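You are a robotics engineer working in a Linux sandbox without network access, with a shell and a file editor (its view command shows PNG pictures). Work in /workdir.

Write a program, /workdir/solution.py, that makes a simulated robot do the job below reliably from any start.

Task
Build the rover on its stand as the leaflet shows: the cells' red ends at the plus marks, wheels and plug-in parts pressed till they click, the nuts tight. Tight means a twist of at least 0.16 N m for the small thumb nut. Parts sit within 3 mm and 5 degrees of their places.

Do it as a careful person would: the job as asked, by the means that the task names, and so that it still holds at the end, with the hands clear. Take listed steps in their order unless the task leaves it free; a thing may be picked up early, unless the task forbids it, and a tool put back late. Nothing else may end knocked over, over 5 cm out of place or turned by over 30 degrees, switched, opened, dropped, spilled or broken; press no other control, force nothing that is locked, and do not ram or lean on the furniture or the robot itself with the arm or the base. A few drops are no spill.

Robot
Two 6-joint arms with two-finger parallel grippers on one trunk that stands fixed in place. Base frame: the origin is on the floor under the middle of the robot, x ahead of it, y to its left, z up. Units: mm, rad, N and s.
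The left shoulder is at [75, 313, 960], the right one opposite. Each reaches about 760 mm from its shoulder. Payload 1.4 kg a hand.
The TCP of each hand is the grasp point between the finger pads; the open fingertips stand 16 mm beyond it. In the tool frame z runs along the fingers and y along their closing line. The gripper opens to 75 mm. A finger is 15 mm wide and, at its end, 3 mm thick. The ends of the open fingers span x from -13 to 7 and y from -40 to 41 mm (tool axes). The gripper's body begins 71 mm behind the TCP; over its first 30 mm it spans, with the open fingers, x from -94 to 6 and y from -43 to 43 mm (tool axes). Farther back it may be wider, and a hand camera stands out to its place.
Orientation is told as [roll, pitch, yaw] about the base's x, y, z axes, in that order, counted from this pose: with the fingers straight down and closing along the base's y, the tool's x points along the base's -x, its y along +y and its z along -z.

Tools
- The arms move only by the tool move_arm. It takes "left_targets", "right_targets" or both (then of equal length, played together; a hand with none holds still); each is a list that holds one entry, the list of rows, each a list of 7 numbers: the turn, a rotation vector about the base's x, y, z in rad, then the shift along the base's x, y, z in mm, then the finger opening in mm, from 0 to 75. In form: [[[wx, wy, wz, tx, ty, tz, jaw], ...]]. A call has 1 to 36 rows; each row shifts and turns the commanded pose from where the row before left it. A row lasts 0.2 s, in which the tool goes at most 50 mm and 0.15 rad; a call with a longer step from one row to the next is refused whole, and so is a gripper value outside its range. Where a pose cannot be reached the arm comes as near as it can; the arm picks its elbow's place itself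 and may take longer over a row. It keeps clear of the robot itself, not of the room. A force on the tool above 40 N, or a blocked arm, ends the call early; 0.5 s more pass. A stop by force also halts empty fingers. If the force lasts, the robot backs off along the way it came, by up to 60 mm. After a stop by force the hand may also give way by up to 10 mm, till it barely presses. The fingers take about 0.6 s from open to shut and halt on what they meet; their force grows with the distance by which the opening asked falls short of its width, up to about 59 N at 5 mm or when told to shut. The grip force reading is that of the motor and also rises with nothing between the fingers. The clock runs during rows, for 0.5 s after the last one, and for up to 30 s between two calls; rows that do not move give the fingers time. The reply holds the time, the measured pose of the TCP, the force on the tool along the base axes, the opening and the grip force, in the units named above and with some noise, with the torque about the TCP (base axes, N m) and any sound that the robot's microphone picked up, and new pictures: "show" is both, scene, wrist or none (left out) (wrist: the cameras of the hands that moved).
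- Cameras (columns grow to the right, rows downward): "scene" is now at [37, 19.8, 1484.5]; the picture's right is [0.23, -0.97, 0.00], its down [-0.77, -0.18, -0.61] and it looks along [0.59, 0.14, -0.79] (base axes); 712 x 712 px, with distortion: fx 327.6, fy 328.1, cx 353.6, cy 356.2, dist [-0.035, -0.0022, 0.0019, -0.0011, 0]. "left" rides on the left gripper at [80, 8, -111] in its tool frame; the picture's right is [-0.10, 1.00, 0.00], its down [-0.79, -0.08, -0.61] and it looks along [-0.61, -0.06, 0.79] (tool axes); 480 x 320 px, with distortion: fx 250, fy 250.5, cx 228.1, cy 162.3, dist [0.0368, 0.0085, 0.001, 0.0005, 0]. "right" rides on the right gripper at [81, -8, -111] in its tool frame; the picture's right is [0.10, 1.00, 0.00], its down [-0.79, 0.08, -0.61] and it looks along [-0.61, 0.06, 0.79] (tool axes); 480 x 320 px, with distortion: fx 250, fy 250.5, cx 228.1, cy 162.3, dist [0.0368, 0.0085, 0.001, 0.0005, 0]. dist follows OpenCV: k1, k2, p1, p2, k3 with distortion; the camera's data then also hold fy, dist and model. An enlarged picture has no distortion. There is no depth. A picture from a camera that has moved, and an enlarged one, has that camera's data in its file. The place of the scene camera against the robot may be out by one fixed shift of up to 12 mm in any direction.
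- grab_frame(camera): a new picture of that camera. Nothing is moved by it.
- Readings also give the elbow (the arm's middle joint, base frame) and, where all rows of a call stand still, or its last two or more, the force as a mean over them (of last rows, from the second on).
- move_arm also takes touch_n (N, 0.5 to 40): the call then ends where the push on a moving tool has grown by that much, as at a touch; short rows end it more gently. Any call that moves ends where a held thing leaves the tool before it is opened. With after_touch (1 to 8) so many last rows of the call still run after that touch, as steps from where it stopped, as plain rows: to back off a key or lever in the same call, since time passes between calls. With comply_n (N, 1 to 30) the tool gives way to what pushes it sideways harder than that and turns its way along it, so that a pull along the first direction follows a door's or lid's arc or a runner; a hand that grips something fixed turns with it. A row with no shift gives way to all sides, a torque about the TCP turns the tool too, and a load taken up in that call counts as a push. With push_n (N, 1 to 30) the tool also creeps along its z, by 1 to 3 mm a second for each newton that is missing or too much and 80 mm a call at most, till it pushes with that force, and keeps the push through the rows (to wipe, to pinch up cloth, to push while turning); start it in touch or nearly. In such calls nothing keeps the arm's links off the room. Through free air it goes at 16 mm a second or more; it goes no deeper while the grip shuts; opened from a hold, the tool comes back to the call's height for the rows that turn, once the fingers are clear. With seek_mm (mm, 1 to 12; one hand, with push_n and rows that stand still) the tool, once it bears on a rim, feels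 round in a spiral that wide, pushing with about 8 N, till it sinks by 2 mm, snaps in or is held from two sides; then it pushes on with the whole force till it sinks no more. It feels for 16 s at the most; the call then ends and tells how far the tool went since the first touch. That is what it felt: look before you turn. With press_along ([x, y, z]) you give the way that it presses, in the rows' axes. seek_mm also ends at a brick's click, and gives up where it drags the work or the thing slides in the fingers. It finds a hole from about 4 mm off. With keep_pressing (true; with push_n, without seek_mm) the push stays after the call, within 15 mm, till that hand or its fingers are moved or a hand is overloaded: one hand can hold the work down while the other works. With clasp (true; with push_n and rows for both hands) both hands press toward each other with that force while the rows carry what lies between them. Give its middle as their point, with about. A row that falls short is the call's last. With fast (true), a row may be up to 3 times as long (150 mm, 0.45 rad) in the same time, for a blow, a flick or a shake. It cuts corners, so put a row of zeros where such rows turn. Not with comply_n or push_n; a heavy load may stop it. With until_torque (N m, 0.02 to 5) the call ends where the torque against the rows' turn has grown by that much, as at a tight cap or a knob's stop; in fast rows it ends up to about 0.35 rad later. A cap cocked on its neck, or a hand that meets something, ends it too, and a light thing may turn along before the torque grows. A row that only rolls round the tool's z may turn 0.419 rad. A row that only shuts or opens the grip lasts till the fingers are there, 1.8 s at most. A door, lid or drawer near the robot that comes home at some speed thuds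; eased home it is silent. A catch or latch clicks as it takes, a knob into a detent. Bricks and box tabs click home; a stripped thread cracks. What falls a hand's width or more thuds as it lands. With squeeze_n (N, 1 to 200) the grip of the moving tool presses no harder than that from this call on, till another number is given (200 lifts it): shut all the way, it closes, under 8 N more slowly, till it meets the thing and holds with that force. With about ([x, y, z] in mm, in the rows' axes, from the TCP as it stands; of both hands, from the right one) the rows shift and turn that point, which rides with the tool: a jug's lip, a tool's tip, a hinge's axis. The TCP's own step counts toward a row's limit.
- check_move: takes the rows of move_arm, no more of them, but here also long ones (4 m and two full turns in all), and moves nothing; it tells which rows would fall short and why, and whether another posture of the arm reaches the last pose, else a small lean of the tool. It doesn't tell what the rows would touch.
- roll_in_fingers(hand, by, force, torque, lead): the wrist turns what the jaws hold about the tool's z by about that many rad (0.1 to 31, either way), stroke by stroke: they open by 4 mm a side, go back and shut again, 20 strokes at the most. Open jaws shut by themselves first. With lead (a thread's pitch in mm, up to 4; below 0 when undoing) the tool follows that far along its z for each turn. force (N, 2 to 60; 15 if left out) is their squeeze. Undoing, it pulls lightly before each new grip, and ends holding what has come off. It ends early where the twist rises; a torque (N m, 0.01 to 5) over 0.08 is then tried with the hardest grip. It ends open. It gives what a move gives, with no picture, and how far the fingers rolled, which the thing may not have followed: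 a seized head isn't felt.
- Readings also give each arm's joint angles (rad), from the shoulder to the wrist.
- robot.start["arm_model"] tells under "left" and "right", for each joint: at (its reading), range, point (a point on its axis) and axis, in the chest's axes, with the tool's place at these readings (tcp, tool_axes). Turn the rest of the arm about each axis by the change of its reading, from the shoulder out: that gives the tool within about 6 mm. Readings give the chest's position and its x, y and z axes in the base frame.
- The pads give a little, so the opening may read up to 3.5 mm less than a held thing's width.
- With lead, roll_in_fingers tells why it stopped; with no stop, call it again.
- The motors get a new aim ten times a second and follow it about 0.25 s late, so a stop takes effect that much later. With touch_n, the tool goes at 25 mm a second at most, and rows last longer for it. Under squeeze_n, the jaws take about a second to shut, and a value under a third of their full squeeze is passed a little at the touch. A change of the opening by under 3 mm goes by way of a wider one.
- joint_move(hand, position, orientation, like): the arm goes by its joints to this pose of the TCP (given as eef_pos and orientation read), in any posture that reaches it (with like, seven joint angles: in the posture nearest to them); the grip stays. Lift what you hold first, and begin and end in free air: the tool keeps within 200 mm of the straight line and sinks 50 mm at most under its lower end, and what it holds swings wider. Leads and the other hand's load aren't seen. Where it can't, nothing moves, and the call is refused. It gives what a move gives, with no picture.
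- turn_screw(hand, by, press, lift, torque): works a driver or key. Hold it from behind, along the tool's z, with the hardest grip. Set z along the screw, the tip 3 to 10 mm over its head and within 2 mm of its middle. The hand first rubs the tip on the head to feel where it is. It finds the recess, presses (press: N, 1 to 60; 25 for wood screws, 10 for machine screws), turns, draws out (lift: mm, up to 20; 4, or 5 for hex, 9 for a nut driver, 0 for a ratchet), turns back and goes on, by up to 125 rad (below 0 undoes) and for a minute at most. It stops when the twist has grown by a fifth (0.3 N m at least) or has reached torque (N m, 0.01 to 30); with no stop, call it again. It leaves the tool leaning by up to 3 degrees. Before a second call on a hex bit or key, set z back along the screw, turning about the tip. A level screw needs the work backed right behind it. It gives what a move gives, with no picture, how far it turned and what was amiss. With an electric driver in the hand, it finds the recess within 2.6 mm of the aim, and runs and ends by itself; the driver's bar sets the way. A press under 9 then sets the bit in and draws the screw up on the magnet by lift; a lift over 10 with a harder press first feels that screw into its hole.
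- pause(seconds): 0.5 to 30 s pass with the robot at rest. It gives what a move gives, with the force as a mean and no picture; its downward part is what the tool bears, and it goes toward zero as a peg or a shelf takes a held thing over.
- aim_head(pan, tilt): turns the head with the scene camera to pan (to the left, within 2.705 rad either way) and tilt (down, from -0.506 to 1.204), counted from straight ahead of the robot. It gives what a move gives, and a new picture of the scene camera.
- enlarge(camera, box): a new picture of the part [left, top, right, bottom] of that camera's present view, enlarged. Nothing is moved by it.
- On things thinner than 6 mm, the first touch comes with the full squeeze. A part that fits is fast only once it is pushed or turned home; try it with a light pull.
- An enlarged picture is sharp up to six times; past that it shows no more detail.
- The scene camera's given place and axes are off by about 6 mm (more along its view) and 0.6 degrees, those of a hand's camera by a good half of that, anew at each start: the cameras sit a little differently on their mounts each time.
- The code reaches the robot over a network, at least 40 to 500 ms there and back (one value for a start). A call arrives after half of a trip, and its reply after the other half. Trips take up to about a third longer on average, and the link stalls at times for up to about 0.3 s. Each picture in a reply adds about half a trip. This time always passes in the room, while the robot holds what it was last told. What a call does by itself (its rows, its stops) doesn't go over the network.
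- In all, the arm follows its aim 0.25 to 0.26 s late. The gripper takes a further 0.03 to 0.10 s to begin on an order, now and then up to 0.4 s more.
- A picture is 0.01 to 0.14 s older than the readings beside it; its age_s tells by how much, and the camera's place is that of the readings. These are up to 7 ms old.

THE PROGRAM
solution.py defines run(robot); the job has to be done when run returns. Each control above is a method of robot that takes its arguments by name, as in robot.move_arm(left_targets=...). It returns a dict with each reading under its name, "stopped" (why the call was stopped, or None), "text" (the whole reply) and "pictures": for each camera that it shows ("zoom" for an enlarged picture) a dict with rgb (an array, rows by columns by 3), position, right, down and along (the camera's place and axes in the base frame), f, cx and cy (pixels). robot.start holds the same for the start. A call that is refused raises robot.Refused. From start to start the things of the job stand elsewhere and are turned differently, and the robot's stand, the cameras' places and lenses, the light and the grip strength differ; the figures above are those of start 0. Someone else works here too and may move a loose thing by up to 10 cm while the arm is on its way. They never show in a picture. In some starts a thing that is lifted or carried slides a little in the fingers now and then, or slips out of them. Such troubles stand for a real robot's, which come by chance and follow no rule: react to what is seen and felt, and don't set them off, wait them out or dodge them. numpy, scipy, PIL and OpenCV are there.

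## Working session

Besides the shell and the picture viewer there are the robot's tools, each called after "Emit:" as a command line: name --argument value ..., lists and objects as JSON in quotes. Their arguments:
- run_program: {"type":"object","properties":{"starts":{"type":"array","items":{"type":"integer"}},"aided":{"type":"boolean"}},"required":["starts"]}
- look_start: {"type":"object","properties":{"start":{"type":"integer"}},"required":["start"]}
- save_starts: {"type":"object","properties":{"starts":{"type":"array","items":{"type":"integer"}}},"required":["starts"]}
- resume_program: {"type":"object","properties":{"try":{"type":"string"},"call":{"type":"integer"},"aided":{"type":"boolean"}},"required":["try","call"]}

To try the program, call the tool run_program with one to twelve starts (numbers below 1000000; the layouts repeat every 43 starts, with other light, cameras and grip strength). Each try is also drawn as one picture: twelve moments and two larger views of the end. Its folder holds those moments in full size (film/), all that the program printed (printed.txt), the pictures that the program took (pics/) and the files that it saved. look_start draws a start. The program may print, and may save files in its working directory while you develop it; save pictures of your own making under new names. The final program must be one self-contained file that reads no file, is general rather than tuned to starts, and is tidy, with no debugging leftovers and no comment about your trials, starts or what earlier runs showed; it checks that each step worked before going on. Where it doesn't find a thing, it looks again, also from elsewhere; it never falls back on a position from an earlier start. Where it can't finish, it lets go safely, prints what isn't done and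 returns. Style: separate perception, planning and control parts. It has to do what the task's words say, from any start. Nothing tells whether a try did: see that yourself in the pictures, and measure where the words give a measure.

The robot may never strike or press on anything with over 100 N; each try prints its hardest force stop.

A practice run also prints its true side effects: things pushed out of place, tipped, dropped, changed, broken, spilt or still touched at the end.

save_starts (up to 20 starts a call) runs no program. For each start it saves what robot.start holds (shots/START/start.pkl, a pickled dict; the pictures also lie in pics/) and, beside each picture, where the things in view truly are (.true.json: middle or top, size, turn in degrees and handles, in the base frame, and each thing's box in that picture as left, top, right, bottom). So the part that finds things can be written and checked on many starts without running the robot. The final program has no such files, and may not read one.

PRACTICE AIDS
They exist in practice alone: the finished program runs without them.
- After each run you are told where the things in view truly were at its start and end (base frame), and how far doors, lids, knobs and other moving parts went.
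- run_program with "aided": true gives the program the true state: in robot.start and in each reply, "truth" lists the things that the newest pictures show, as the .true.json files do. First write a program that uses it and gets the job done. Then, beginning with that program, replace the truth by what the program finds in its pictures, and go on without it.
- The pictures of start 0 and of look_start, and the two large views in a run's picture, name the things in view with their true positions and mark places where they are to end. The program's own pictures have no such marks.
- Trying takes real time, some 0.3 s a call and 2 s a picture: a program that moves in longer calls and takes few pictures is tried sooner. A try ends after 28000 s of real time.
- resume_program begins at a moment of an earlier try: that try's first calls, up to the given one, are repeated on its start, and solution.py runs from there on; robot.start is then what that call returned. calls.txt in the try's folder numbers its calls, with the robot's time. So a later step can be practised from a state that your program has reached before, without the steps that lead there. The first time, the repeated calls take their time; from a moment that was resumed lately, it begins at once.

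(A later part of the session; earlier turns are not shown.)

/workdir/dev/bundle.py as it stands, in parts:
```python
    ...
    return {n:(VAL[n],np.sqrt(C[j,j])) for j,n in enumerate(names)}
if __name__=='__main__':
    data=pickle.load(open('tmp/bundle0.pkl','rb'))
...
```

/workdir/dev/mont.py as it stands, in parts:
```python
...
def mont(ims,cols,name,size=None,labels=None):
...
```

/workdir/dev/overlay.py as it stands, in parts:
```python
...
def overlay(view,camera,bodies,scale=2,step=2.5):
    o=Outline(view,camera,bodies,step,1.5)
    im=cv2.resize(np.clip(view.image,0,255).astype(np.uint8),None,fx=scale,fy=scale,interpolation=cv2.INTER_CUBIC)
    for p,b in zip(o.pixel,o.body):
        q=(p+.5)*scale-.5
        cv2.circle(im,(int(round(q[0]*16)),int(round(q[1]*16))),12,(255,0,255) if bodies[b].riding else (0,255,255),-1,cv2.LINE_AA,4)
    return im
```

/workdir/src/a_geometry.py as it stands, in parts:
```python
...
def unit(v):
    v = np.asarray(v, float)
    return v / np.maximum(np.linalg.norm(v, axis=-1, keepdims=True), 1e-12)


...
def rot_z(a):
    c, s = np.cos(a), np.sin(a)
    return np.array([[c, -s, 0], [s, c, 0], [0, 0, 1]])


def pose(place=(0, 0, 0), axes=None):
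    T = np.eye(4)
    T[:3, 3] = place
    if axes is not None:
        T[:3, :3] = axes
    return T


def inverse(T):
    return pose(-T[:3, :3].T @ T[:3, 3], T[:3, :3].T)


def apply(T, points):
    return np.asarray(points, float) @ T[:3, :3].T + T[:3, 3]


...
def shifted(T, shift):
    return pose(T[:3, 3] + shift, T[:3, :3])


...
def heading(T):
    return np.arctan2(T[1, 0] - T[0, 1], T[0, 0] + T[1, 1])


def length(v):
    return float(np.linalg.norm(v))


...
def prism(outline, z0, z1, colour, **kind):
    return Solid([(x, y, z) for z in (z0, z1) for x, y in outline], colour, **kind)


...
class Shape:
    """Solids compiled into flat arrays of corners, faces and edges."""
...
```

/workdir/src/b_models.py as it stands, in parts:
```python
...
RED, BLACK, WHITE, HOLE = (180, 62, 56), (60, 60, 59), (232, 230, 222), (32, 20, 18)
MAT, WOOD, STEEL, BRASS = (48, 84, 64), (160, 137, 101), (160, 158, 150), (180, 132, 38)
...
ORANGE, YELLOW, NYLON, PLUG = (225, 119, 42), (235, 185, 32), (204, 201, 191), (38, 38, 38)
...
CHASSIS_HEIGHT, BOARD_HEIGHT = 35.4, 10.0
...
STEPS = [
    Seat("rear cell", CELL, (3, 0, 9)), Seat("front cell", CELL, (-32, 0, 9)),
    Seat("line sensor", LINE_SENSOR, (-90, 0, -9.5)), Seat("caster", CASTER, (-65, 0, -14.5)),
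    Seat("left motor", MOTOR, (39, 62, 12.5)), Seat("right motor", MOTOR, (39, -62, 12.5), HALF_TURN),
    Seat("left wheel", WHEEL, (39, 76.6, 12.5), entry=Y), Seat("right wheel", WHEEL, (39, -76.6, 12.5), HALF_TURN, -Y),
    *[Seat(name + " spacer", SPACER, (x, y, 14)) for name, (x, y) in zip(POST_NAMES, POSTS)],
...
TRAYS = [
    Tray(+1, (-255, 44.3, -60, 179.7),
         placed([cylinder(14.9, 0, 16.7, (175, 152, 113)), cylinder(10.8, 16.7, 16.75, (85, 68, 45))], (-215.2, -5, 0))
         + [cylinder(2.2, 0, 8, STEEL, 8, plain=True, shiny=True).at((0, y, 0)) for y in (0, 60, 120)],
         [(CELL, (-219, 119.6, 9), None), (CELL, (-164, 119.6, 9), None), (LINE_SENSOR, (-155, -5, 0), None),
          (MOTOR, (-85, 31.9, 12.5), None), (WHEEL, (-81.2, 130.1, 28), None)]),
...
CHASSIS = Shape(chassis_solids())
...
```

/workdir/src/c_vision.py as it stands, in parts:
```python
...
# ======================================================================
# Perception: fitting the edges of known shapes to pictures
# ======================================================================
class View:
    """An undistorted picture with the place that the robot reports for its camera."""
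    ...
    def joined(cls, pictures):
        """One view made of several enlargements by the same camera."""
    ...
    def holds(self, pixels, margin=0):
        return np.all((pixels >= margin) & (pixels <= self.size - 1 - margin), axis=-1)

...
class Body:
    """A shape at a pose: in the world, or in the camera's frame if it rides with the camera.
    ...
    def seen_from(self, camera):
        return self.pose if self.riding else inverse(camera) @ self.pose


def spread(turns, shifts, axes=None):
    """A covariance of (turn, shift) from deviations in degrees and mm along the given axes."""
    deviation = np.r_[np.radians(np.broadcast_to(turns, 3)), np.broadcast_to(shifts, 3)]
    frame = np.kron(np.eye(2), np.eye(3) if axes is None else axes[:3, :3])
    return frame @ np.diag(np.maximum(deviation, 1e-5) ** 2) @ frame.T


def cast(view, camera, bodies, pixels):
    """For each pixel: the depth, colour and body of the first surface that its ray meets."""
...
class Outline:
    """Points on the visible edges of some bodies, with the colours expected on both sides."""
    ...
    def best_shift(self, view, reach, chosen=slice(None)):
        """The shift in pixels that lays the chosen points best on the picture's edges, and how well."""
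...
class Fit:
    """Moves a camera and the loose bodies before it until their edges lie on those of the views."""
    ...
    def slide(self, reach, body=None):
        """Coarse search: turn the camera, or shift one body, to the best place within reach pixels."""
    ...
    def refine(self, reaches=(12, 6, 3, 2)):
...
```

View /workdir/tmp/a.png

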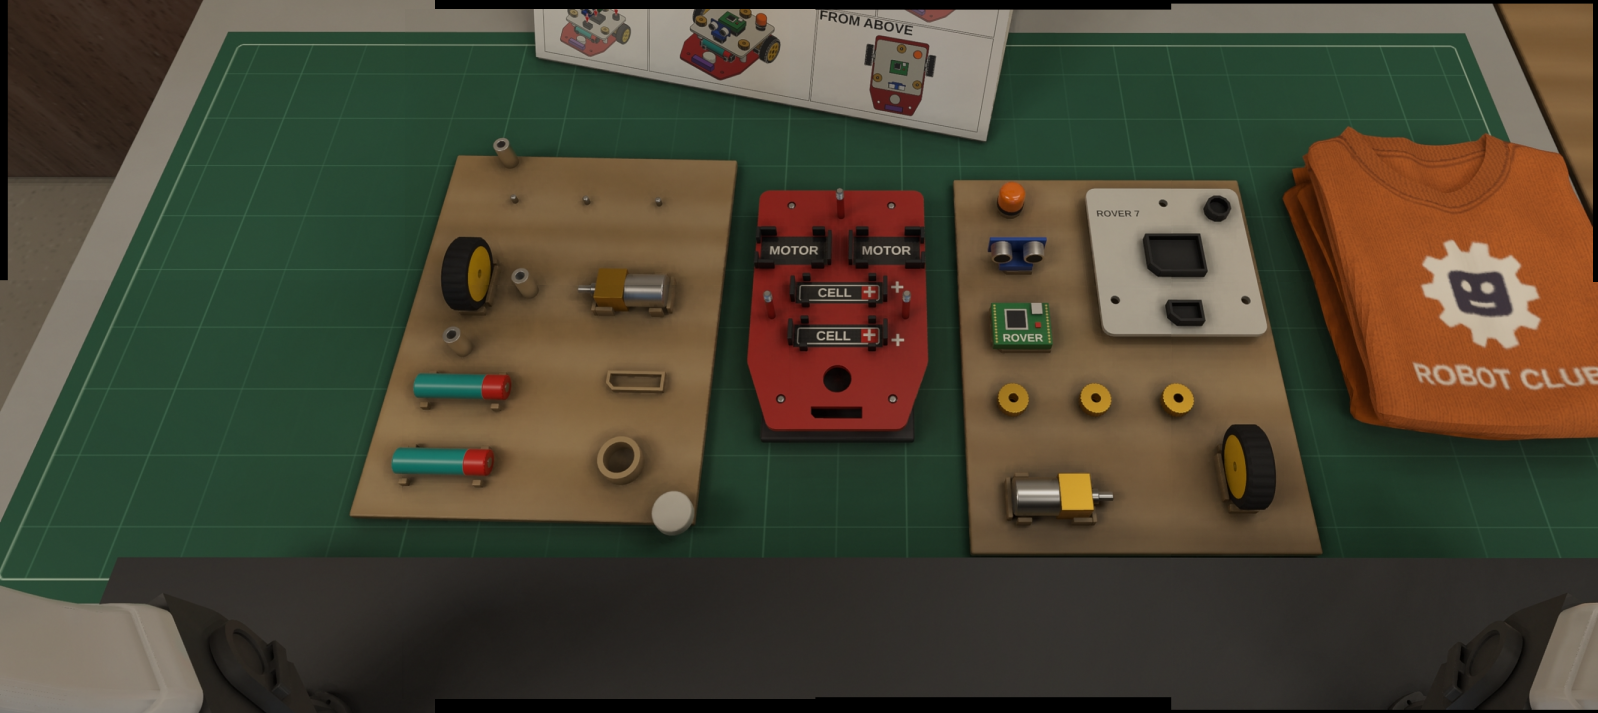

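```bash
cd /workdir; cat > src/d_bench.py <<'E'
from c_vision import *


# ======================================================================
# Perception: what lies where on the bench
# ======================================================================

class Trouble(Exception):
    """A step did not work."""


class Part(Body):
    """A part of the kit; seat is set once it is mounted."""

    def __init__(self, kind, at):
        super().__init__(kind.shape, at)
        self.kind, self.seat = kind, None

    @property
    def middle(self):
        return apply(self.pose, self.kind.middle)


def tint(rgb):
    """Hue and saturation as log ratios, and the log of the brightness."""
    logs = np.log(np.asarray(rgb, np.float32) + 12)
    level = logs.mean(axis=-1)
    return logs - level[..., None], level


def resting_turns(kind):
    """The turns in which a part can rest on a level surface, without repeats."""
    hulls = [ConvexHull(s.points) for s in kind.shape.solids]
    weight = np.average([h.points.mean(axis=0) for h in hulls], axis=0, weights=[h.volume for h in hulls])
    points = kind.shape.points - weight
    downs = []
    for down in sorted(ConvexHull(points).equations[:, :3], key=lambda n: -abs(n[2])):
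        level = Rotation.align_vectors([-Z], [down])[0].as_matrix()
        tipped = unit(np.array([(0.1 * np.cos(a), 0.1 * np.sin(a), -1) for a in np.arange(8) * np.pi / 4])) @ level
        if (points @ tipped.T).max(axis=0).min() < (points @ down).max() - 0.05:
            continue
        same = [t @ down for t in kind.twins]
        if not any(length(d - s) < 0.2 if kind.axis is None else abs((d - s) @ kind.axis) < 0.1
                   for d, _ in downs for s in same):
            downs.append((down, level))
    return [level for _, level in downs]


class Bench:
    """The known things, in a frame near the robot's base frame in which the mat is level."""

    def __init__(self, chassis):
        self.chassis = Body(CHASSIS, chassis)
        self.level = chassis[2, 3] - CHASSIS_HEIGHT
        self.mat = Body(Shape([box(-900, 900, -1200, 1200, -5, 0, MAT, plain=True)]),
                        pose((*chassis[:2, 3], self.level)), weight=0)
        self.trays, self.obstacles, self.parts = [], [], []

    def fixtures(self):
        return [self.mat, self.chassis] + self.trays

    def bodies(self, without=()):
        return [b for b in self.fixtures() + self.parts if b not in without]

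    def loose(self, kind):
        return [p for p in self.parts if p.kind is kind and p.seat is None]

    def floors(self, place, reach):
        """The heights of the surfaces that lie within reach of a place."""
        levels, covered = [], False
        for body in self.trays + [self.chassis]:
            corners = body.shape.solids[0].points[:, :2]
            local = apply(inverse(body.pose), place)[:2]
            outside = np.max([corners.min(axis=0) - local, local - corners.max(axis=0)])
            if outside < reach:
                levels.append(body.pose[2, 3])
            covered |= outside < -reach
        return levels + [self.level] * (not covered)

    def top_view(self, view, camera, height, half=(300, 700), cell=2.0):
        """The picture laid flat on a level plane round the chassis, and the place of each of its cells."""
        x, y = np.meshgrid(np.arange(-half[0], half[0], cell), np.arange(-half[1], half[1], cell), indexing="ij")
        places = np.stack([x + self.chassis.pose[0, 3], y + self.chassis.pose[1, 3], np.full(x.shape, height)], axis=-1)
        pixels = view.pixels(apply(inverse(camera), places))
        return view.colours(pixels, 1.2) * view.holds(pixels)[..., None], places


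class Survey:
    """Finds the chassis, the trays, the nested parts and the big obstacles with the head's camera."""

    AIMS = [(0, 1.0), (0, 0.75), (0.6, 0.9), (-0.6, 0.9), (0, 1.2)]
    AREA = np.array([(x, y, z) for x in (-230, 230) for y in (-480, 510) for z in (-35, 10)])
    TILE = 142

    def __init__(self, robot):
        self.robot = robot
        self.wide = self.camera = None

    def enlarged(self, points):
        """A sharp view of the region round some points."""
        pixels = np.clip(self.wide.pixels(apply(inverse(self.camera), points)), 0, self.wide.size)
        low, high = pixels.min(axis=0), pixels.max(axis=0)
        counts = np.maximum(np.ceil((high - low) / (self.TILE - 8)), 1).astype(int)
        pictures = []
        for tile in np.ndindex(*counts):
            middle = low + (high - low) * (np.array(tile) + 0.5) / counts
            corner = np.clip(middle - self.TILE / 2, 0, self.wide.size - self.TILE).astype(int)
            reply = self.robot.enlarge(camera="scene", box=[*corner.tolist(), *(corner + self.TILE).tolist()])
            pictures.append(reply["pictures"]["zoom"])
        return View.joined(pictures)

    def whole(self, bench):
        return self.enlarged(self.AREA + bench.chassis.pose[:3, 3])

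    def run(self):
        """Returns the bench and the view in which it was found."""
        for pan, tilt in self.AIMS:
            self.wide = View(self.robot.aim_head(pan=pan, tilt=tilt)["pictures"]["scene"])
            for guess in self.red_plates():
                self.camera = self.wide.reported
                view = self.enlarged(self.AREA + guess)
                bench = self.find_chassis(view, guess)
                if bench:
                    self.find_trays(view, bench)
                    self.find_obstacles(bench)
                    return bench, view
        raise Trouble("the chassis is nowhere to be seen")

    def red_plates(self):
        """The places of the largest red patches, taken to be as large as the chassis."""
        r, g, b = np.moveaxis(self.wide.image.astype(float), 2, 0)
        red = ((r > 2.3 * g) & (r > 2.0 * b) & (g < 1.5 * b) & (r > 50)).astype(np.uint8)
        patches = [cv2.convexHull(c) for c in cv2.findContours(red, cv2.RETR_EXTERNAL, cv2.CHAIN_APPROX_SIMPLE)[0]]
        plate = ConvexHull(CHASSIS.solids[0].points[:, :2]).volume
        for patch in sorted(patches, key=cv2.contourArea, reverse=True)[:2]:
            rays = self.wide.rays(patch[:, 0]) @ self.wide.reported[:3, :3].T
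            if cv2.contourArea(patch) > 500 and rays[:, 2].max() < -0.2:
                flat = rays / -rays[:, 2:]
                drop = np.sqrt(plate / ConvexHull(flat[:, :2]).volume)
                yield self.wide.reported[:3, 3] + drop * (flat.min(axis=0) + flat.max(axis=0)) / 2

    def find_chassis(self, view, guess):
        for yaw in np.radians([0, 10, -10, 20, -20]):
            bench = Bench(pose(guess, rot_z(yaw)))
            chassis = Body(CHASSIS, bench.chassis.pose, spread((0, 0, 6), 30))
            fit = Fit([view], self.wide.reported, spread((0.6, 0.6, 0), 0), [chassis, bench.mat])
            fit.slide(40, chassis).refine((24, 16, 12, 6, 3, 2))
            if chassis.support > 0.5:
                self.camera = fit.camera
                return Bench(chassis.pose)
        return None

    def find_trays(self, view, bench):
        colours, places = bench.top_view(view, self.camera, bench.level + BOARD_HEIGHT)
        wooden = np.float32(np.linalg.norm(tint(colours)[0] - tint(WOOD)[0], axis=2) < 0.25) * (colours[..., 0] > 45)
        cell, across = places[1, 0, 0] - places[0, 0, 0], places[..., 1] - bench.chassis.pose[1, 3]
        for tray in TRAYS:
            x0, x1, y0, y1 = tray.bounds
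            size = np.array([y1 - y0, x1 - x0]) / cell
            inner, outer = (cv2.boxFilter(wooden, -1, tuple((size + rim).astype(int)), normalize=False,
                                          borderType=cv2.BORDER_CONSTANT) for rim in (0, 16))
            score = (2 * inner - outer) * (np.abs(across * tray.side - 230) < 150)
            middle = places[np.unravel_index(score.argmax(), score.shape)]
            tries = []
            for yaw in heading(bench.chassis.pose) + np.radians([0, 3, -3, 7, -7]):
                at = pose(middle, rot_z(yaw)) @ pose((-(x0 + x1) / 2, -(y0 + y1) / 2, 0))
                board = Body(tray.shape, at, spread((0, 0, 4), (10, 10, 0)))
                nested = [Body(kind.shape, at @ nest, leader=board) for kind, nest in tray.nests]
                fit = Fit([view], self.camera, spread(0.1, 1.5), [board, *nested, *bench.fixtures()])
                fit.slide(20, board).refine((16, 12, 6, 3, 2))
                tries.append((np.median([b.support for b in [board] + nested]), board.pose, fit.camera))
                if tries[-1][0] > 0.6:
                    break
            support, at, camera = max(tries, key=lambda t: t[0])
            if support > 0.35:
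                self.camera = camera
                bench.trays.append(Body(tray.shape, at))
                bench.parts += [Part(kind, at @ nest) for kind, nest in tray.nests]
        bench.parts = [p for p in bench.parts if still_there(view, self.camera, bench, p)]

    def find_obstacles(self, bench):
        """Wall off the leaflet behind the chassis and the orange cloth beside the trays."""
        colours, places = bench.top_view(self.wide, self.camera, bench.level, (450, 900))
        hue, level = tint(colours)
        x0, y0 = bench.chassis.pose[:2, 3]
        pale = (np.linalg.norm(hue, axis=2) < 0.22) & (level > np.median(level[np.abs(places[..., 1] - y0) < 300]))
        pale = cv2.morphologyEx(np.uint8(pale & (places[..., 0] > x0 + 110)), cv2.MORPH_OPEN, np.ones((5, 21)))
        solids = []
        for y in np.arange(y0 - 360, y0 + 360, 30):
            strip = places[(pale > 0) & (np.abs(places[..., 1] - y - 15) < 15)]
            if len(strip):
                solids.append(box(strip[:, 0].min() - 5, x0 + 600, y, y + 30, bench.level, bench.level + 300, WHITE))
        cloth = np.uint8(np.linalg.norm(hue - tint(ORANGE)[0], axis=2) < 0.3)
        cloth = cv2.morphologyEx(cloth, cv2.MORPH_OPEN, np.ones((17, 17)))
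        for patch in cv2.findContours(cloth, cv2.RETR_EXTERNAL, cv2.CHAIN_APPROX_SIMPLE)[0]:
            corners = cv2.approxPolyDP(cv2.convexHull(patch), 2, True)[:, 0]
            solids.append(prism(places[corners[:, 1], corners[:, 0], :2], bench.level, bench.level + 55, ORANGE))
        bench.obstacles = [Body(Shape([s]), np.eye(4), weight=0) for s in solids]


def still_there(view, camera, bench, part):
    """Fit a part where it was last seen, and tell whether the picture bears it out."""
    body = Body(part.shape, part.pose, spread((0.5, 0.5, 3), (2, 2, 0.2)))
    Fit([view], camera, None, [body] + hiding(bench.bodies([part]), part.middle, 150)).refine((6, 3, 2))
    if body.support > 0.45:
        part.pose = body.pose
    return body.support > 0.45


def hiding(bodies, place, reach):
    """Copies of the bodies near a place that only hide things."""
    return [Body(b.shape, b.pose, riding=b.riding, weight=0) for b in bodies
            if b.riding or not isinstance(b, Part) or length(b.middle - place) < reach + b.kind.radius]


class Search:
    """Looks in one view for parts that lie anywhere on the bench, whichever way up."""

    def __init__(self, view, camera, bench, hand=()):
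        self.view, self.camera, self.bench, self.hand = view, camera, bench, list(hand)
        self.shrink = max(1.0, view.f / (camera[2, 3] - bench.level) * 0.7)
        small = cv2.resize(view.image, None, fx=1 / self.shrink, fy=1 / self.shrink, interpolation=cv2.INTER_AREA)
        rows, columns = np.indices(small.shape[:2], dtype=np.float32)
        self.pixels = (np.stack([columns, rows], axis=-1) + 0.5) * self.shrink - 0.5
        rays = (view.rays(self.pixels) @ camera[:3, :3].T).astype(np.float32)
        self.depth = (bench.level + 15 - camera[2, 3]) / np.minimum(rays[..., 2], -0.05)
        offsets = camera[:3, 3] + rays * self.depth[..., None] - bench.chassis.pose[:3, 3]
        self.on_bench = (np.abs(offsets[..., 0]) < 290) & (np.abs(offsets[..., 1]) < 600) & (small.max(axis=2) > 0)
        self.hue, self.level = tint(small / self.light(small))

    def light(self, small):
        """The picture's brightness and cast, from the trays or the mat."""
        pixels, seen = self.pixels[::8, ::8][self.on_bench[::8, ::8]], small[::8, ::8][self.on_bench[::8, ::8]]
        _, expected, _, which = cast(self.view, self.camera, self.bench.fixtures() + self.hand, pixels)
        for chosen in ((which > 1) & (which <= 1 + len(self.bench.trays)), which == 0):
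            if chosen.sum() > 100:
                return np.maximum(np.median(seen[chosen] / expected[chosen], axis=0), 0.2)
        return np.ones(3)

    def spots(self, kind):
        """Pixels and scales at which the part's colour shows and no known thing accounts for it."""
        hue, level = tint(kind.mark)
        tolerance = 0.16 + 0.25 * length(hue)
        mask = np.float32((np.linalg.norm(self.hue - hue, axis=2) < tolerance) & (self.level > level - 0.75) & self.on_bench)
        for body in self.bench.bodies() + self.bench.obstacles + self.hand:
            for solid in body.shape.solids:
                points = apply(body.seen_from(self.camera), solid.points)
                alike = not body.weight or solid.shiny or length(tint(solid.colour)[0] - hue) < tolerance + 0.1
                if alike and body is not self.bench.mat and points[:, 2].min() > 5:
                    outline = cv2.convexHull(np.int32(self.view.pixels(points) / self.shrink))
                    cv2.fillConvexPoly(mask, outline, 0)
                    cv2.polylines(mask, [outline], True, 0, 5)
        scale = self.view.f / np.median(self.depth[self.on_bench]) / self.shrink
        size = int(0.8 * kind.radius * scale) + 2
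        score = cv2.blur(mask, (size, size)) - cv2.blur(mask, (3 * size, 3 * size))
        score = cv2.GaussianBlur(score, (0, 0), size / 5)
        for _ in range(7):
            row, column = np.unravel_index(score.argmax(), score.shape)
            if score[row, column] < 0.07:
                return
            yield self.pixels[row, column], self.view.f / self.depth[row, column]
            cv2.circle(score, (int(column), int(row)), int(1.5 * size), 0, -1)

    def guesses(self, kind, pixel, scale):
        """Resting poses at a spot, the likeliest first."""
        ray, eye = self.camera[:3, :3] @ self.view.rays(pixel), self.camera[:3, 3]
        floor = self.bench.floors(eye + ray * (self.bench.level + 15 - eye[2]) / ray[2], 0)[0]
        ground = Body(Shape([box(-900, 900, -900, 900, -5, 0, MAT if floor == self.bench.level else WOOD, plain=True)]),
                      pose((*self.bench.chassis.pose[:2, 3], floor)), weight=0)
        rated = []
        for rest in resting_turns(kind):
            heights = (kind.shape.points - kind.middle) @ rest[2]
            upright = kind.axis is not None and abs(rest[2] @ kind.axis) > 0.99
            for yaw in [0] if upright else np.radians(np.arange(0, 360, 15)):
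                axes = rot_z(yaw) @ rest
                middle = eye + ray * (floor + 0.7 * np.ptp(heights) - eye[2]) / ray[2]
                middle[2] = floor - heights.min()
                at = pose(middle - axes @ kind.middle, axes)
                outline = Outline(self.view, self.camera, [Body(kind.shape, at), ground], max(3, kind.radius * scale / 8), 2)
                if len(outline.pixel) > 12:
                    outline.light(self.view)
                    shift, score = outline.best_shift(self.view, (0.4 * kind.radius + 3) * scale)
                    seen = self.view.pixels(apply(inverse(self.camera), middle)) + shift
                    way = self.camera[:3, :3] @ self.view.rays(seen)
                    rated.append((score, shifted(at, eye + way * (middle[2] - eye[2]) / way[2] - middle)))
        return [at for _, at in sorted(rated, key=lambda r: -r[0])]

    def settled(self, kind, at):
        """The guess fitted on each surface near it: how well it does, and its pose."""
        eye, middle = self.camera[:3, 3], apply(at, kind.middle)
        bottom = apply(at, kind.shape.points)[:, 2].min()
        others = hiding(self.bench.bodies(), middle, 100) + self.hand
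        floors = self.bench.floors(middle, kind.radius)
        for floor in floors:
            start = shifted(at, (middle - eye) * (floor - bottom) / (middle - eye)[2])
            loose = spread((12, 12, 10), (4, 4, 3)) if len(floors) > 1 else spread((3, 3, 10), (4, 4, 0.7))
            body = Body(kind.shape, start, loose)
            Fit([self.view], self.camera, None, [body] + others).refine((10, 6, 4, 3, 2))
            lowest = apply(body.pose, kind.shape.points)[:, 2].min()
            if body.count > 20 and abs(lowest - floor) < 4:
                yield body.support * body.count / (body.count + 10) - 0.02 * abs(lowest - floor), body.pose

    def find(self, kind, wanted):
        """Add to the bench as many parts of a kind as are wanted and can be made out."""
        found = []
        for pixel, scale in self.spots(kind):
            fits = [f for at in self.guesses(kind, pixel, scale)[:4] for f in self.settled(kind, at)]
            found += sorted(fits, key=lambda f: -f[0])[:1]
            if sum(merit > 0.62 for merit, _ in found) >= wanted:
                break
        added = []
        for merit, at in sorted(found, key=lambda f: -f[0]):
            part = Part(kind, at)
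            apart = all(length(part.middle - p.middle) > 0.6 * min(kind.radius, p.kind.radius) for p in self.bench.parts)
            if merit > 0.42 and apart and len(added) < wanted:
                part.support = merit
                added.append(part)
                self.bench.parts.append(part)
        return added
E
cat > tmp/t_survey.py <<'E'
import sys,pickle,time,glob; sys.path[:0]=['dev','src']
from d_bench import *; from overlay import overlay
np.set_printoptions(precision=1,suppress=True,linewidth=200)
class R:
    def __init__(s,log): s.log=log
    def aim_head(s,**k): return {'pictures':{'scene':s.log['wide']}}
def one(s):
    log=pickle.load(open(f'runs/008_start{s}/log.pkl','rb')); t=time.time()
    S=Survey(R(log)); view=View.joined(log['tiles']); S.enlarged=lambda p:view
    bench,view=S.run(); t1=time.time()-t
    print(s,'chassis',bench.chassis.pose[:3,3],np.degrees(heading(bench.chassis.pose)).round(1),'trays',[(b.pose[:3,3].round(1).tolist(),np.degrees(heading(b.pose)).round(1)) for b in bench.trays],len(bench.parts),f'{t1:.1f}s')
    T=log['truth'][-1]; off=np.median([min((np.array(t['centre'])-p.middle for t in T),key=length) for p in bench.parts],0)
    se=Search(view,S.camera,bench)
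    for kind in dict.fromkeys(x.kind for x in STEPS):
        n=sum(x.kind is kind for x in STEPS)-len(bench.loose(kind))
        if n:
            t=time.time(); A=se.find(kind,n)
            print('   ',kind.name,n,f'{time.time()-t:.1f}s',[(min((np.array(t['centre'])-p.middle-off for t in T),key=length).round(1).tolist(),int(np.degrees(np.arccos(p.pose[2,2]))),int(np.degrees(heading(p.pose))),round(float(p.support),2)) for p in A])
    im=overlay(view,S.camera,bench.bodies(),1,4)
    for b in bench.obstacles:
        q=b.shape.points; q=q[q[:,2]<bench.level+1]; cv2.polylines(im,[cv2.convexHull(np.int32(view.pixels(apply(inverse(S.camera),q))))],True,(255,0,255),2)
    cv2.imwrite(f'tmp/s{s}.png',im[...,::-1])
if __name__=='__main__':
    for s in sys.argv[1:]: one(int(s))
E
python3 - <<'E'
import sys; sys.path[:0]=['/workdir/src']
from d_bench import *
for k in dict.fromkeys(x.kind for x in STEPS): print(k.name,[r[2].round(2).tolist() for r in resting_turns(k)])
E
export OMP_NUM_THREADS=1; (python3 tmp/t_survey.py 0 1 4 > tmp/o1.txt 2>&1 & python3 tmp/t_survey.py 6 7 10 11 > tmp/o2.txt 2>&1; wait); cat tmp/o1.txt tmp/o2.txt
```

```text
cell [[-0.13, 0.0, -0.99], [0.0, 1.0, 0.0], [-0.0, -1.0, 0.0]]
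line sensor [[-0.0, 0.0, -1.0], [0.0, 0.0, 1.0], [0.0, 0.89, 0.46], [-0.0, -0.89, 0.46], [1.0, 0.0, 0.0], [-0.0, -1.0, 0.0], [-1.0, 0.0, 0.0], [0.0, 1.0, 0.0]]
caster [[0.0, 0.0, 1.0], [-0.0, 0.0, -1.0], [0.37, -0.89, 0.26], [-1.0, 0.1, 0.0]]
motor [[0.0, 0.0, 1.0], [0.6, 0.17, 0.78], [-0.6, 0.17, 0.78], [0.0, 1.0, 0.0], [-0.0, -1.0, 0.0]]
wheel [[-0.08, 0.0, 1.0], [0.0, 1.0, 0.02], [0.0, -1.0, 0.02]]
spacer [[0.0, 0.0, 1.0], [-0.99, 0.13, -0.0]]
deck [[-0.0, 0.0, -1.0], [0.0, 0.0, 1.0]]
nut [[-0.0, 0.0, -1.0], [-0.92, 0.38, 0.0]]
beacon [[0.0, 0.0, 1.0], [-0.0, 0.0, -1.0], [0.27, 0.65, -0.71], [-0.92, 0.38, -0.02]]
distance sensor [[0.0, 0.0, 1.0], [0.12, 0.0, -0.99], [-0.0, -0.79, 0.62], [0.0, 0.79, 0.62], [0.25, -0.8, 0.55], [0.31, 0.82, 0.48], [0.4, -0.84, 0.36], [-0.99, 0.0, -0.14], [1.0, 0.0, -0.06]]
control module [[0.0, 0.0, 1.0], [0.04, -0.06, -1.0], [-0.88, 0.0, 0.48], [0.88, 0.0, 0.48], [-0.91, 0.0, -0.42], [1.0, 0.0, 0.0], [0.0, 1.0, 0.0], [-1.0, 0.0, 0.0], [-0.0, -1.0, 0.0]]
0 chassis [567.9  64.7 785. ] 0.1 trays [([663.3, 214.9, 759.6], np.float64(-1.1)), ([501.1, -135.6, 759.6], np.float64(0.1))] 14 4.2s
    caster 1 1.8s [([-0.3, 0.2, 0.4], 1, 0, 0.67)]
    spacer 3 9.1s [([0.4, -0.5, 0.4], 90, -174, 0.82), ([-228.7, 174.8, 23.4], 91, -80, 0.51), ([157.2, 133.3, 32.3], 90, -48, 0.46)]
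1 chassis [359.6  28.9 789.6] -0.1 trays [([455.8, 181.3, 764.2], np.float64(-1.3)), ([284.4, -159.1, 764.2], np.float64(-0.0))] 13 4.7s
    line sensor 1 0.2s []
    caster 1 15.3s []
    spacer 3 9.5s [([21.2, -312.2, 13.2], 90, 7, 0.57)]
4 chassis [478.4 -64.9 777.6] 1.0 trays [([558.5, 111.5, 752.2], np.float64(1.0)), ([386.4, -259.6, 752.2], np.float64(-0.9))] 12 5.8s
    line sensor 1 7.6s [([6.7, 0.6, 4.0], 15, -93, 0.84)]
    caster 1 12.1s [([-8.8, -3.7, 1.0], 75, 66, 0.54)]
    spacer 3 10.2s [([-102.0, 233.7, 5.3], 90, 7, 0.67), ([-17.5, 9.2, 5.3], 87, 33, 0.61), ([86.1, -145.9, 9.3], 89, 13, 0.43)]
    control module 1 62.2s []
6 chassis [516.   21.8 779.7] -0.1 trays [([599.4, 196.9, 754.3], np.float64(-0.1)), ([440.8, -162.9, 754.3], np.float64(-1.4))] 14 4.6s
    caster 1 13.0s [([0.4, 2.4, -1.5], 87, -73, 0.6)]
    spacer 3 11.4s [([8.3, 3.6, -9.7], 89, 2, 0.76), ([124.7, 95.7, 32.3], 89, -50, 0.47)]
7 chassis [520.1 -23.1 779.4] -0.0 trays [([603.4, 152.0, 754.0], np.float64(-0.1)), ([452.8, -223.3, 754.0], np.float64(0.0))] 13 5.7s
    caster 1 1.8s [([-0.9, -0.3, 0.5], 0, 0, 0.62)]
    spacer 3 8.8s [([-18.4, 293.5, 32.2], 90, -172, 0.67), ([128.5, 66.7, 32.3], 91, 6, 0.59), ([156.1, 28.9, 32.2], 90, 128, 0.53)]
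    distance sensor 1 12.6s [([44.3, 71.3, 21.7], 0, 153, 0.83)]
10 chassis [515.4 -14.9 777.7] 0.7 trays [([596.2, 161.3, 752.3], np.float64(0.7)), ([489.2, -207.9, 752.3], np.float64(-0.8))] 14 4.1s
    caster 1 1.9s [([4.8, -2.7, -0.1], 75, -112, 0.71)]
    spacer 3 9.1s [([157.7, 79.8, 32.3], 89, 8, 0.58), ([180.5, 43.0, 32.3], 90, 8, 0.45)]
11 chassis [417.2  73.1 782.3] 0.1 trays [([480.6, 236.1, 756.9], np.float64(-1.1)), ([352.5, -112.3, 756.9], np.float64(1.3))] 14 4.3s
    caster 1 1.9s [([-0.5, -0.1, 0.4], 3, -2, 0.76)]
    spacer 3 8.8s [([0.1, 0.3, 0.4], 90, 0, 0.61), ([125.4, 4.3, 14.3], 90, 97, 0.59), ([79.4, -42.4, 7.4], 90, 99, 0.55)]
```

```bash
cd /workdir; cat > tmp/t_search.py <<'E'
import sys,pickle,time,os; sys.path[:0]=['dev','src','tmp']
from t_survey import *; from mont import mont
def load(s):
    log=pickle.load(open(f'runs/008_start{s}/log.pkl','rb')); view=View.joined(log['tiles'])
    if not os.path.exists(f'tmp/sv{s}.pkl'):
        S=Survey(R(log)); S.enlarged=lambda p:view; bench,_=S.run()
        pickle.dump((S.camera,bench.chassis.pose,[b.pose for b in bench.trays],[(p.kind.name,p.pose) for p in bench.parts],S.wide),open(f'tmp/sv{s}.pkl','wb'))
    cam,c,tr,ps,wide=pickle.load(open(f'tmp/sv{s}.pkl','rb')); K={x.kind.name:x.kind for x in STEPS}
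    bench=Bench(c); bench.trays=[Body(t.shape,p) for t,p in zip(TRAYS,tr)]; bench.parts=[Part(K[n],p) for n,p in ps]
    S=Survey(None); S.wide=wide; S.camera=cam; S.find_obstacles(bench)
    T=log['truth'][-1]; off=np.median([min((np.array(t['centre'])-p.middle for t in T),key=length) for p in bench.parts],0)
    return view,cam,bench,[(t['name'],np.array(t['centre'])-off,t) for t in T]
if __name__=='__main__':
    ims=[];lab=[]
    for s in (0,1,4,6,7,10,11):
        view,cam,bench,T=load(s)
        for n,c,t in T:
            if min(length(c-p.middle) for p in bench.parts)>8:
                u,v=view.pixels(apply(inverse(cam),c)).astype(int); ims.append(view.image[max(0,v-60):v+60,u-60:u+60]); lab.append(f"{s} t{t['tilt']}")
    mont(ims,8,'tmp/a.png',(180,180),lab)
E
python3 tmp/t_search.py; python3 -c "
import cv2; cv2.imwrite('tmp/b.png',cv2.resize(cv2.imread('tmp/s4.png'),None,fx=.6,fy=.6,interpolation=cv2.INTER_AREA))"
```

```text
(no output)
```

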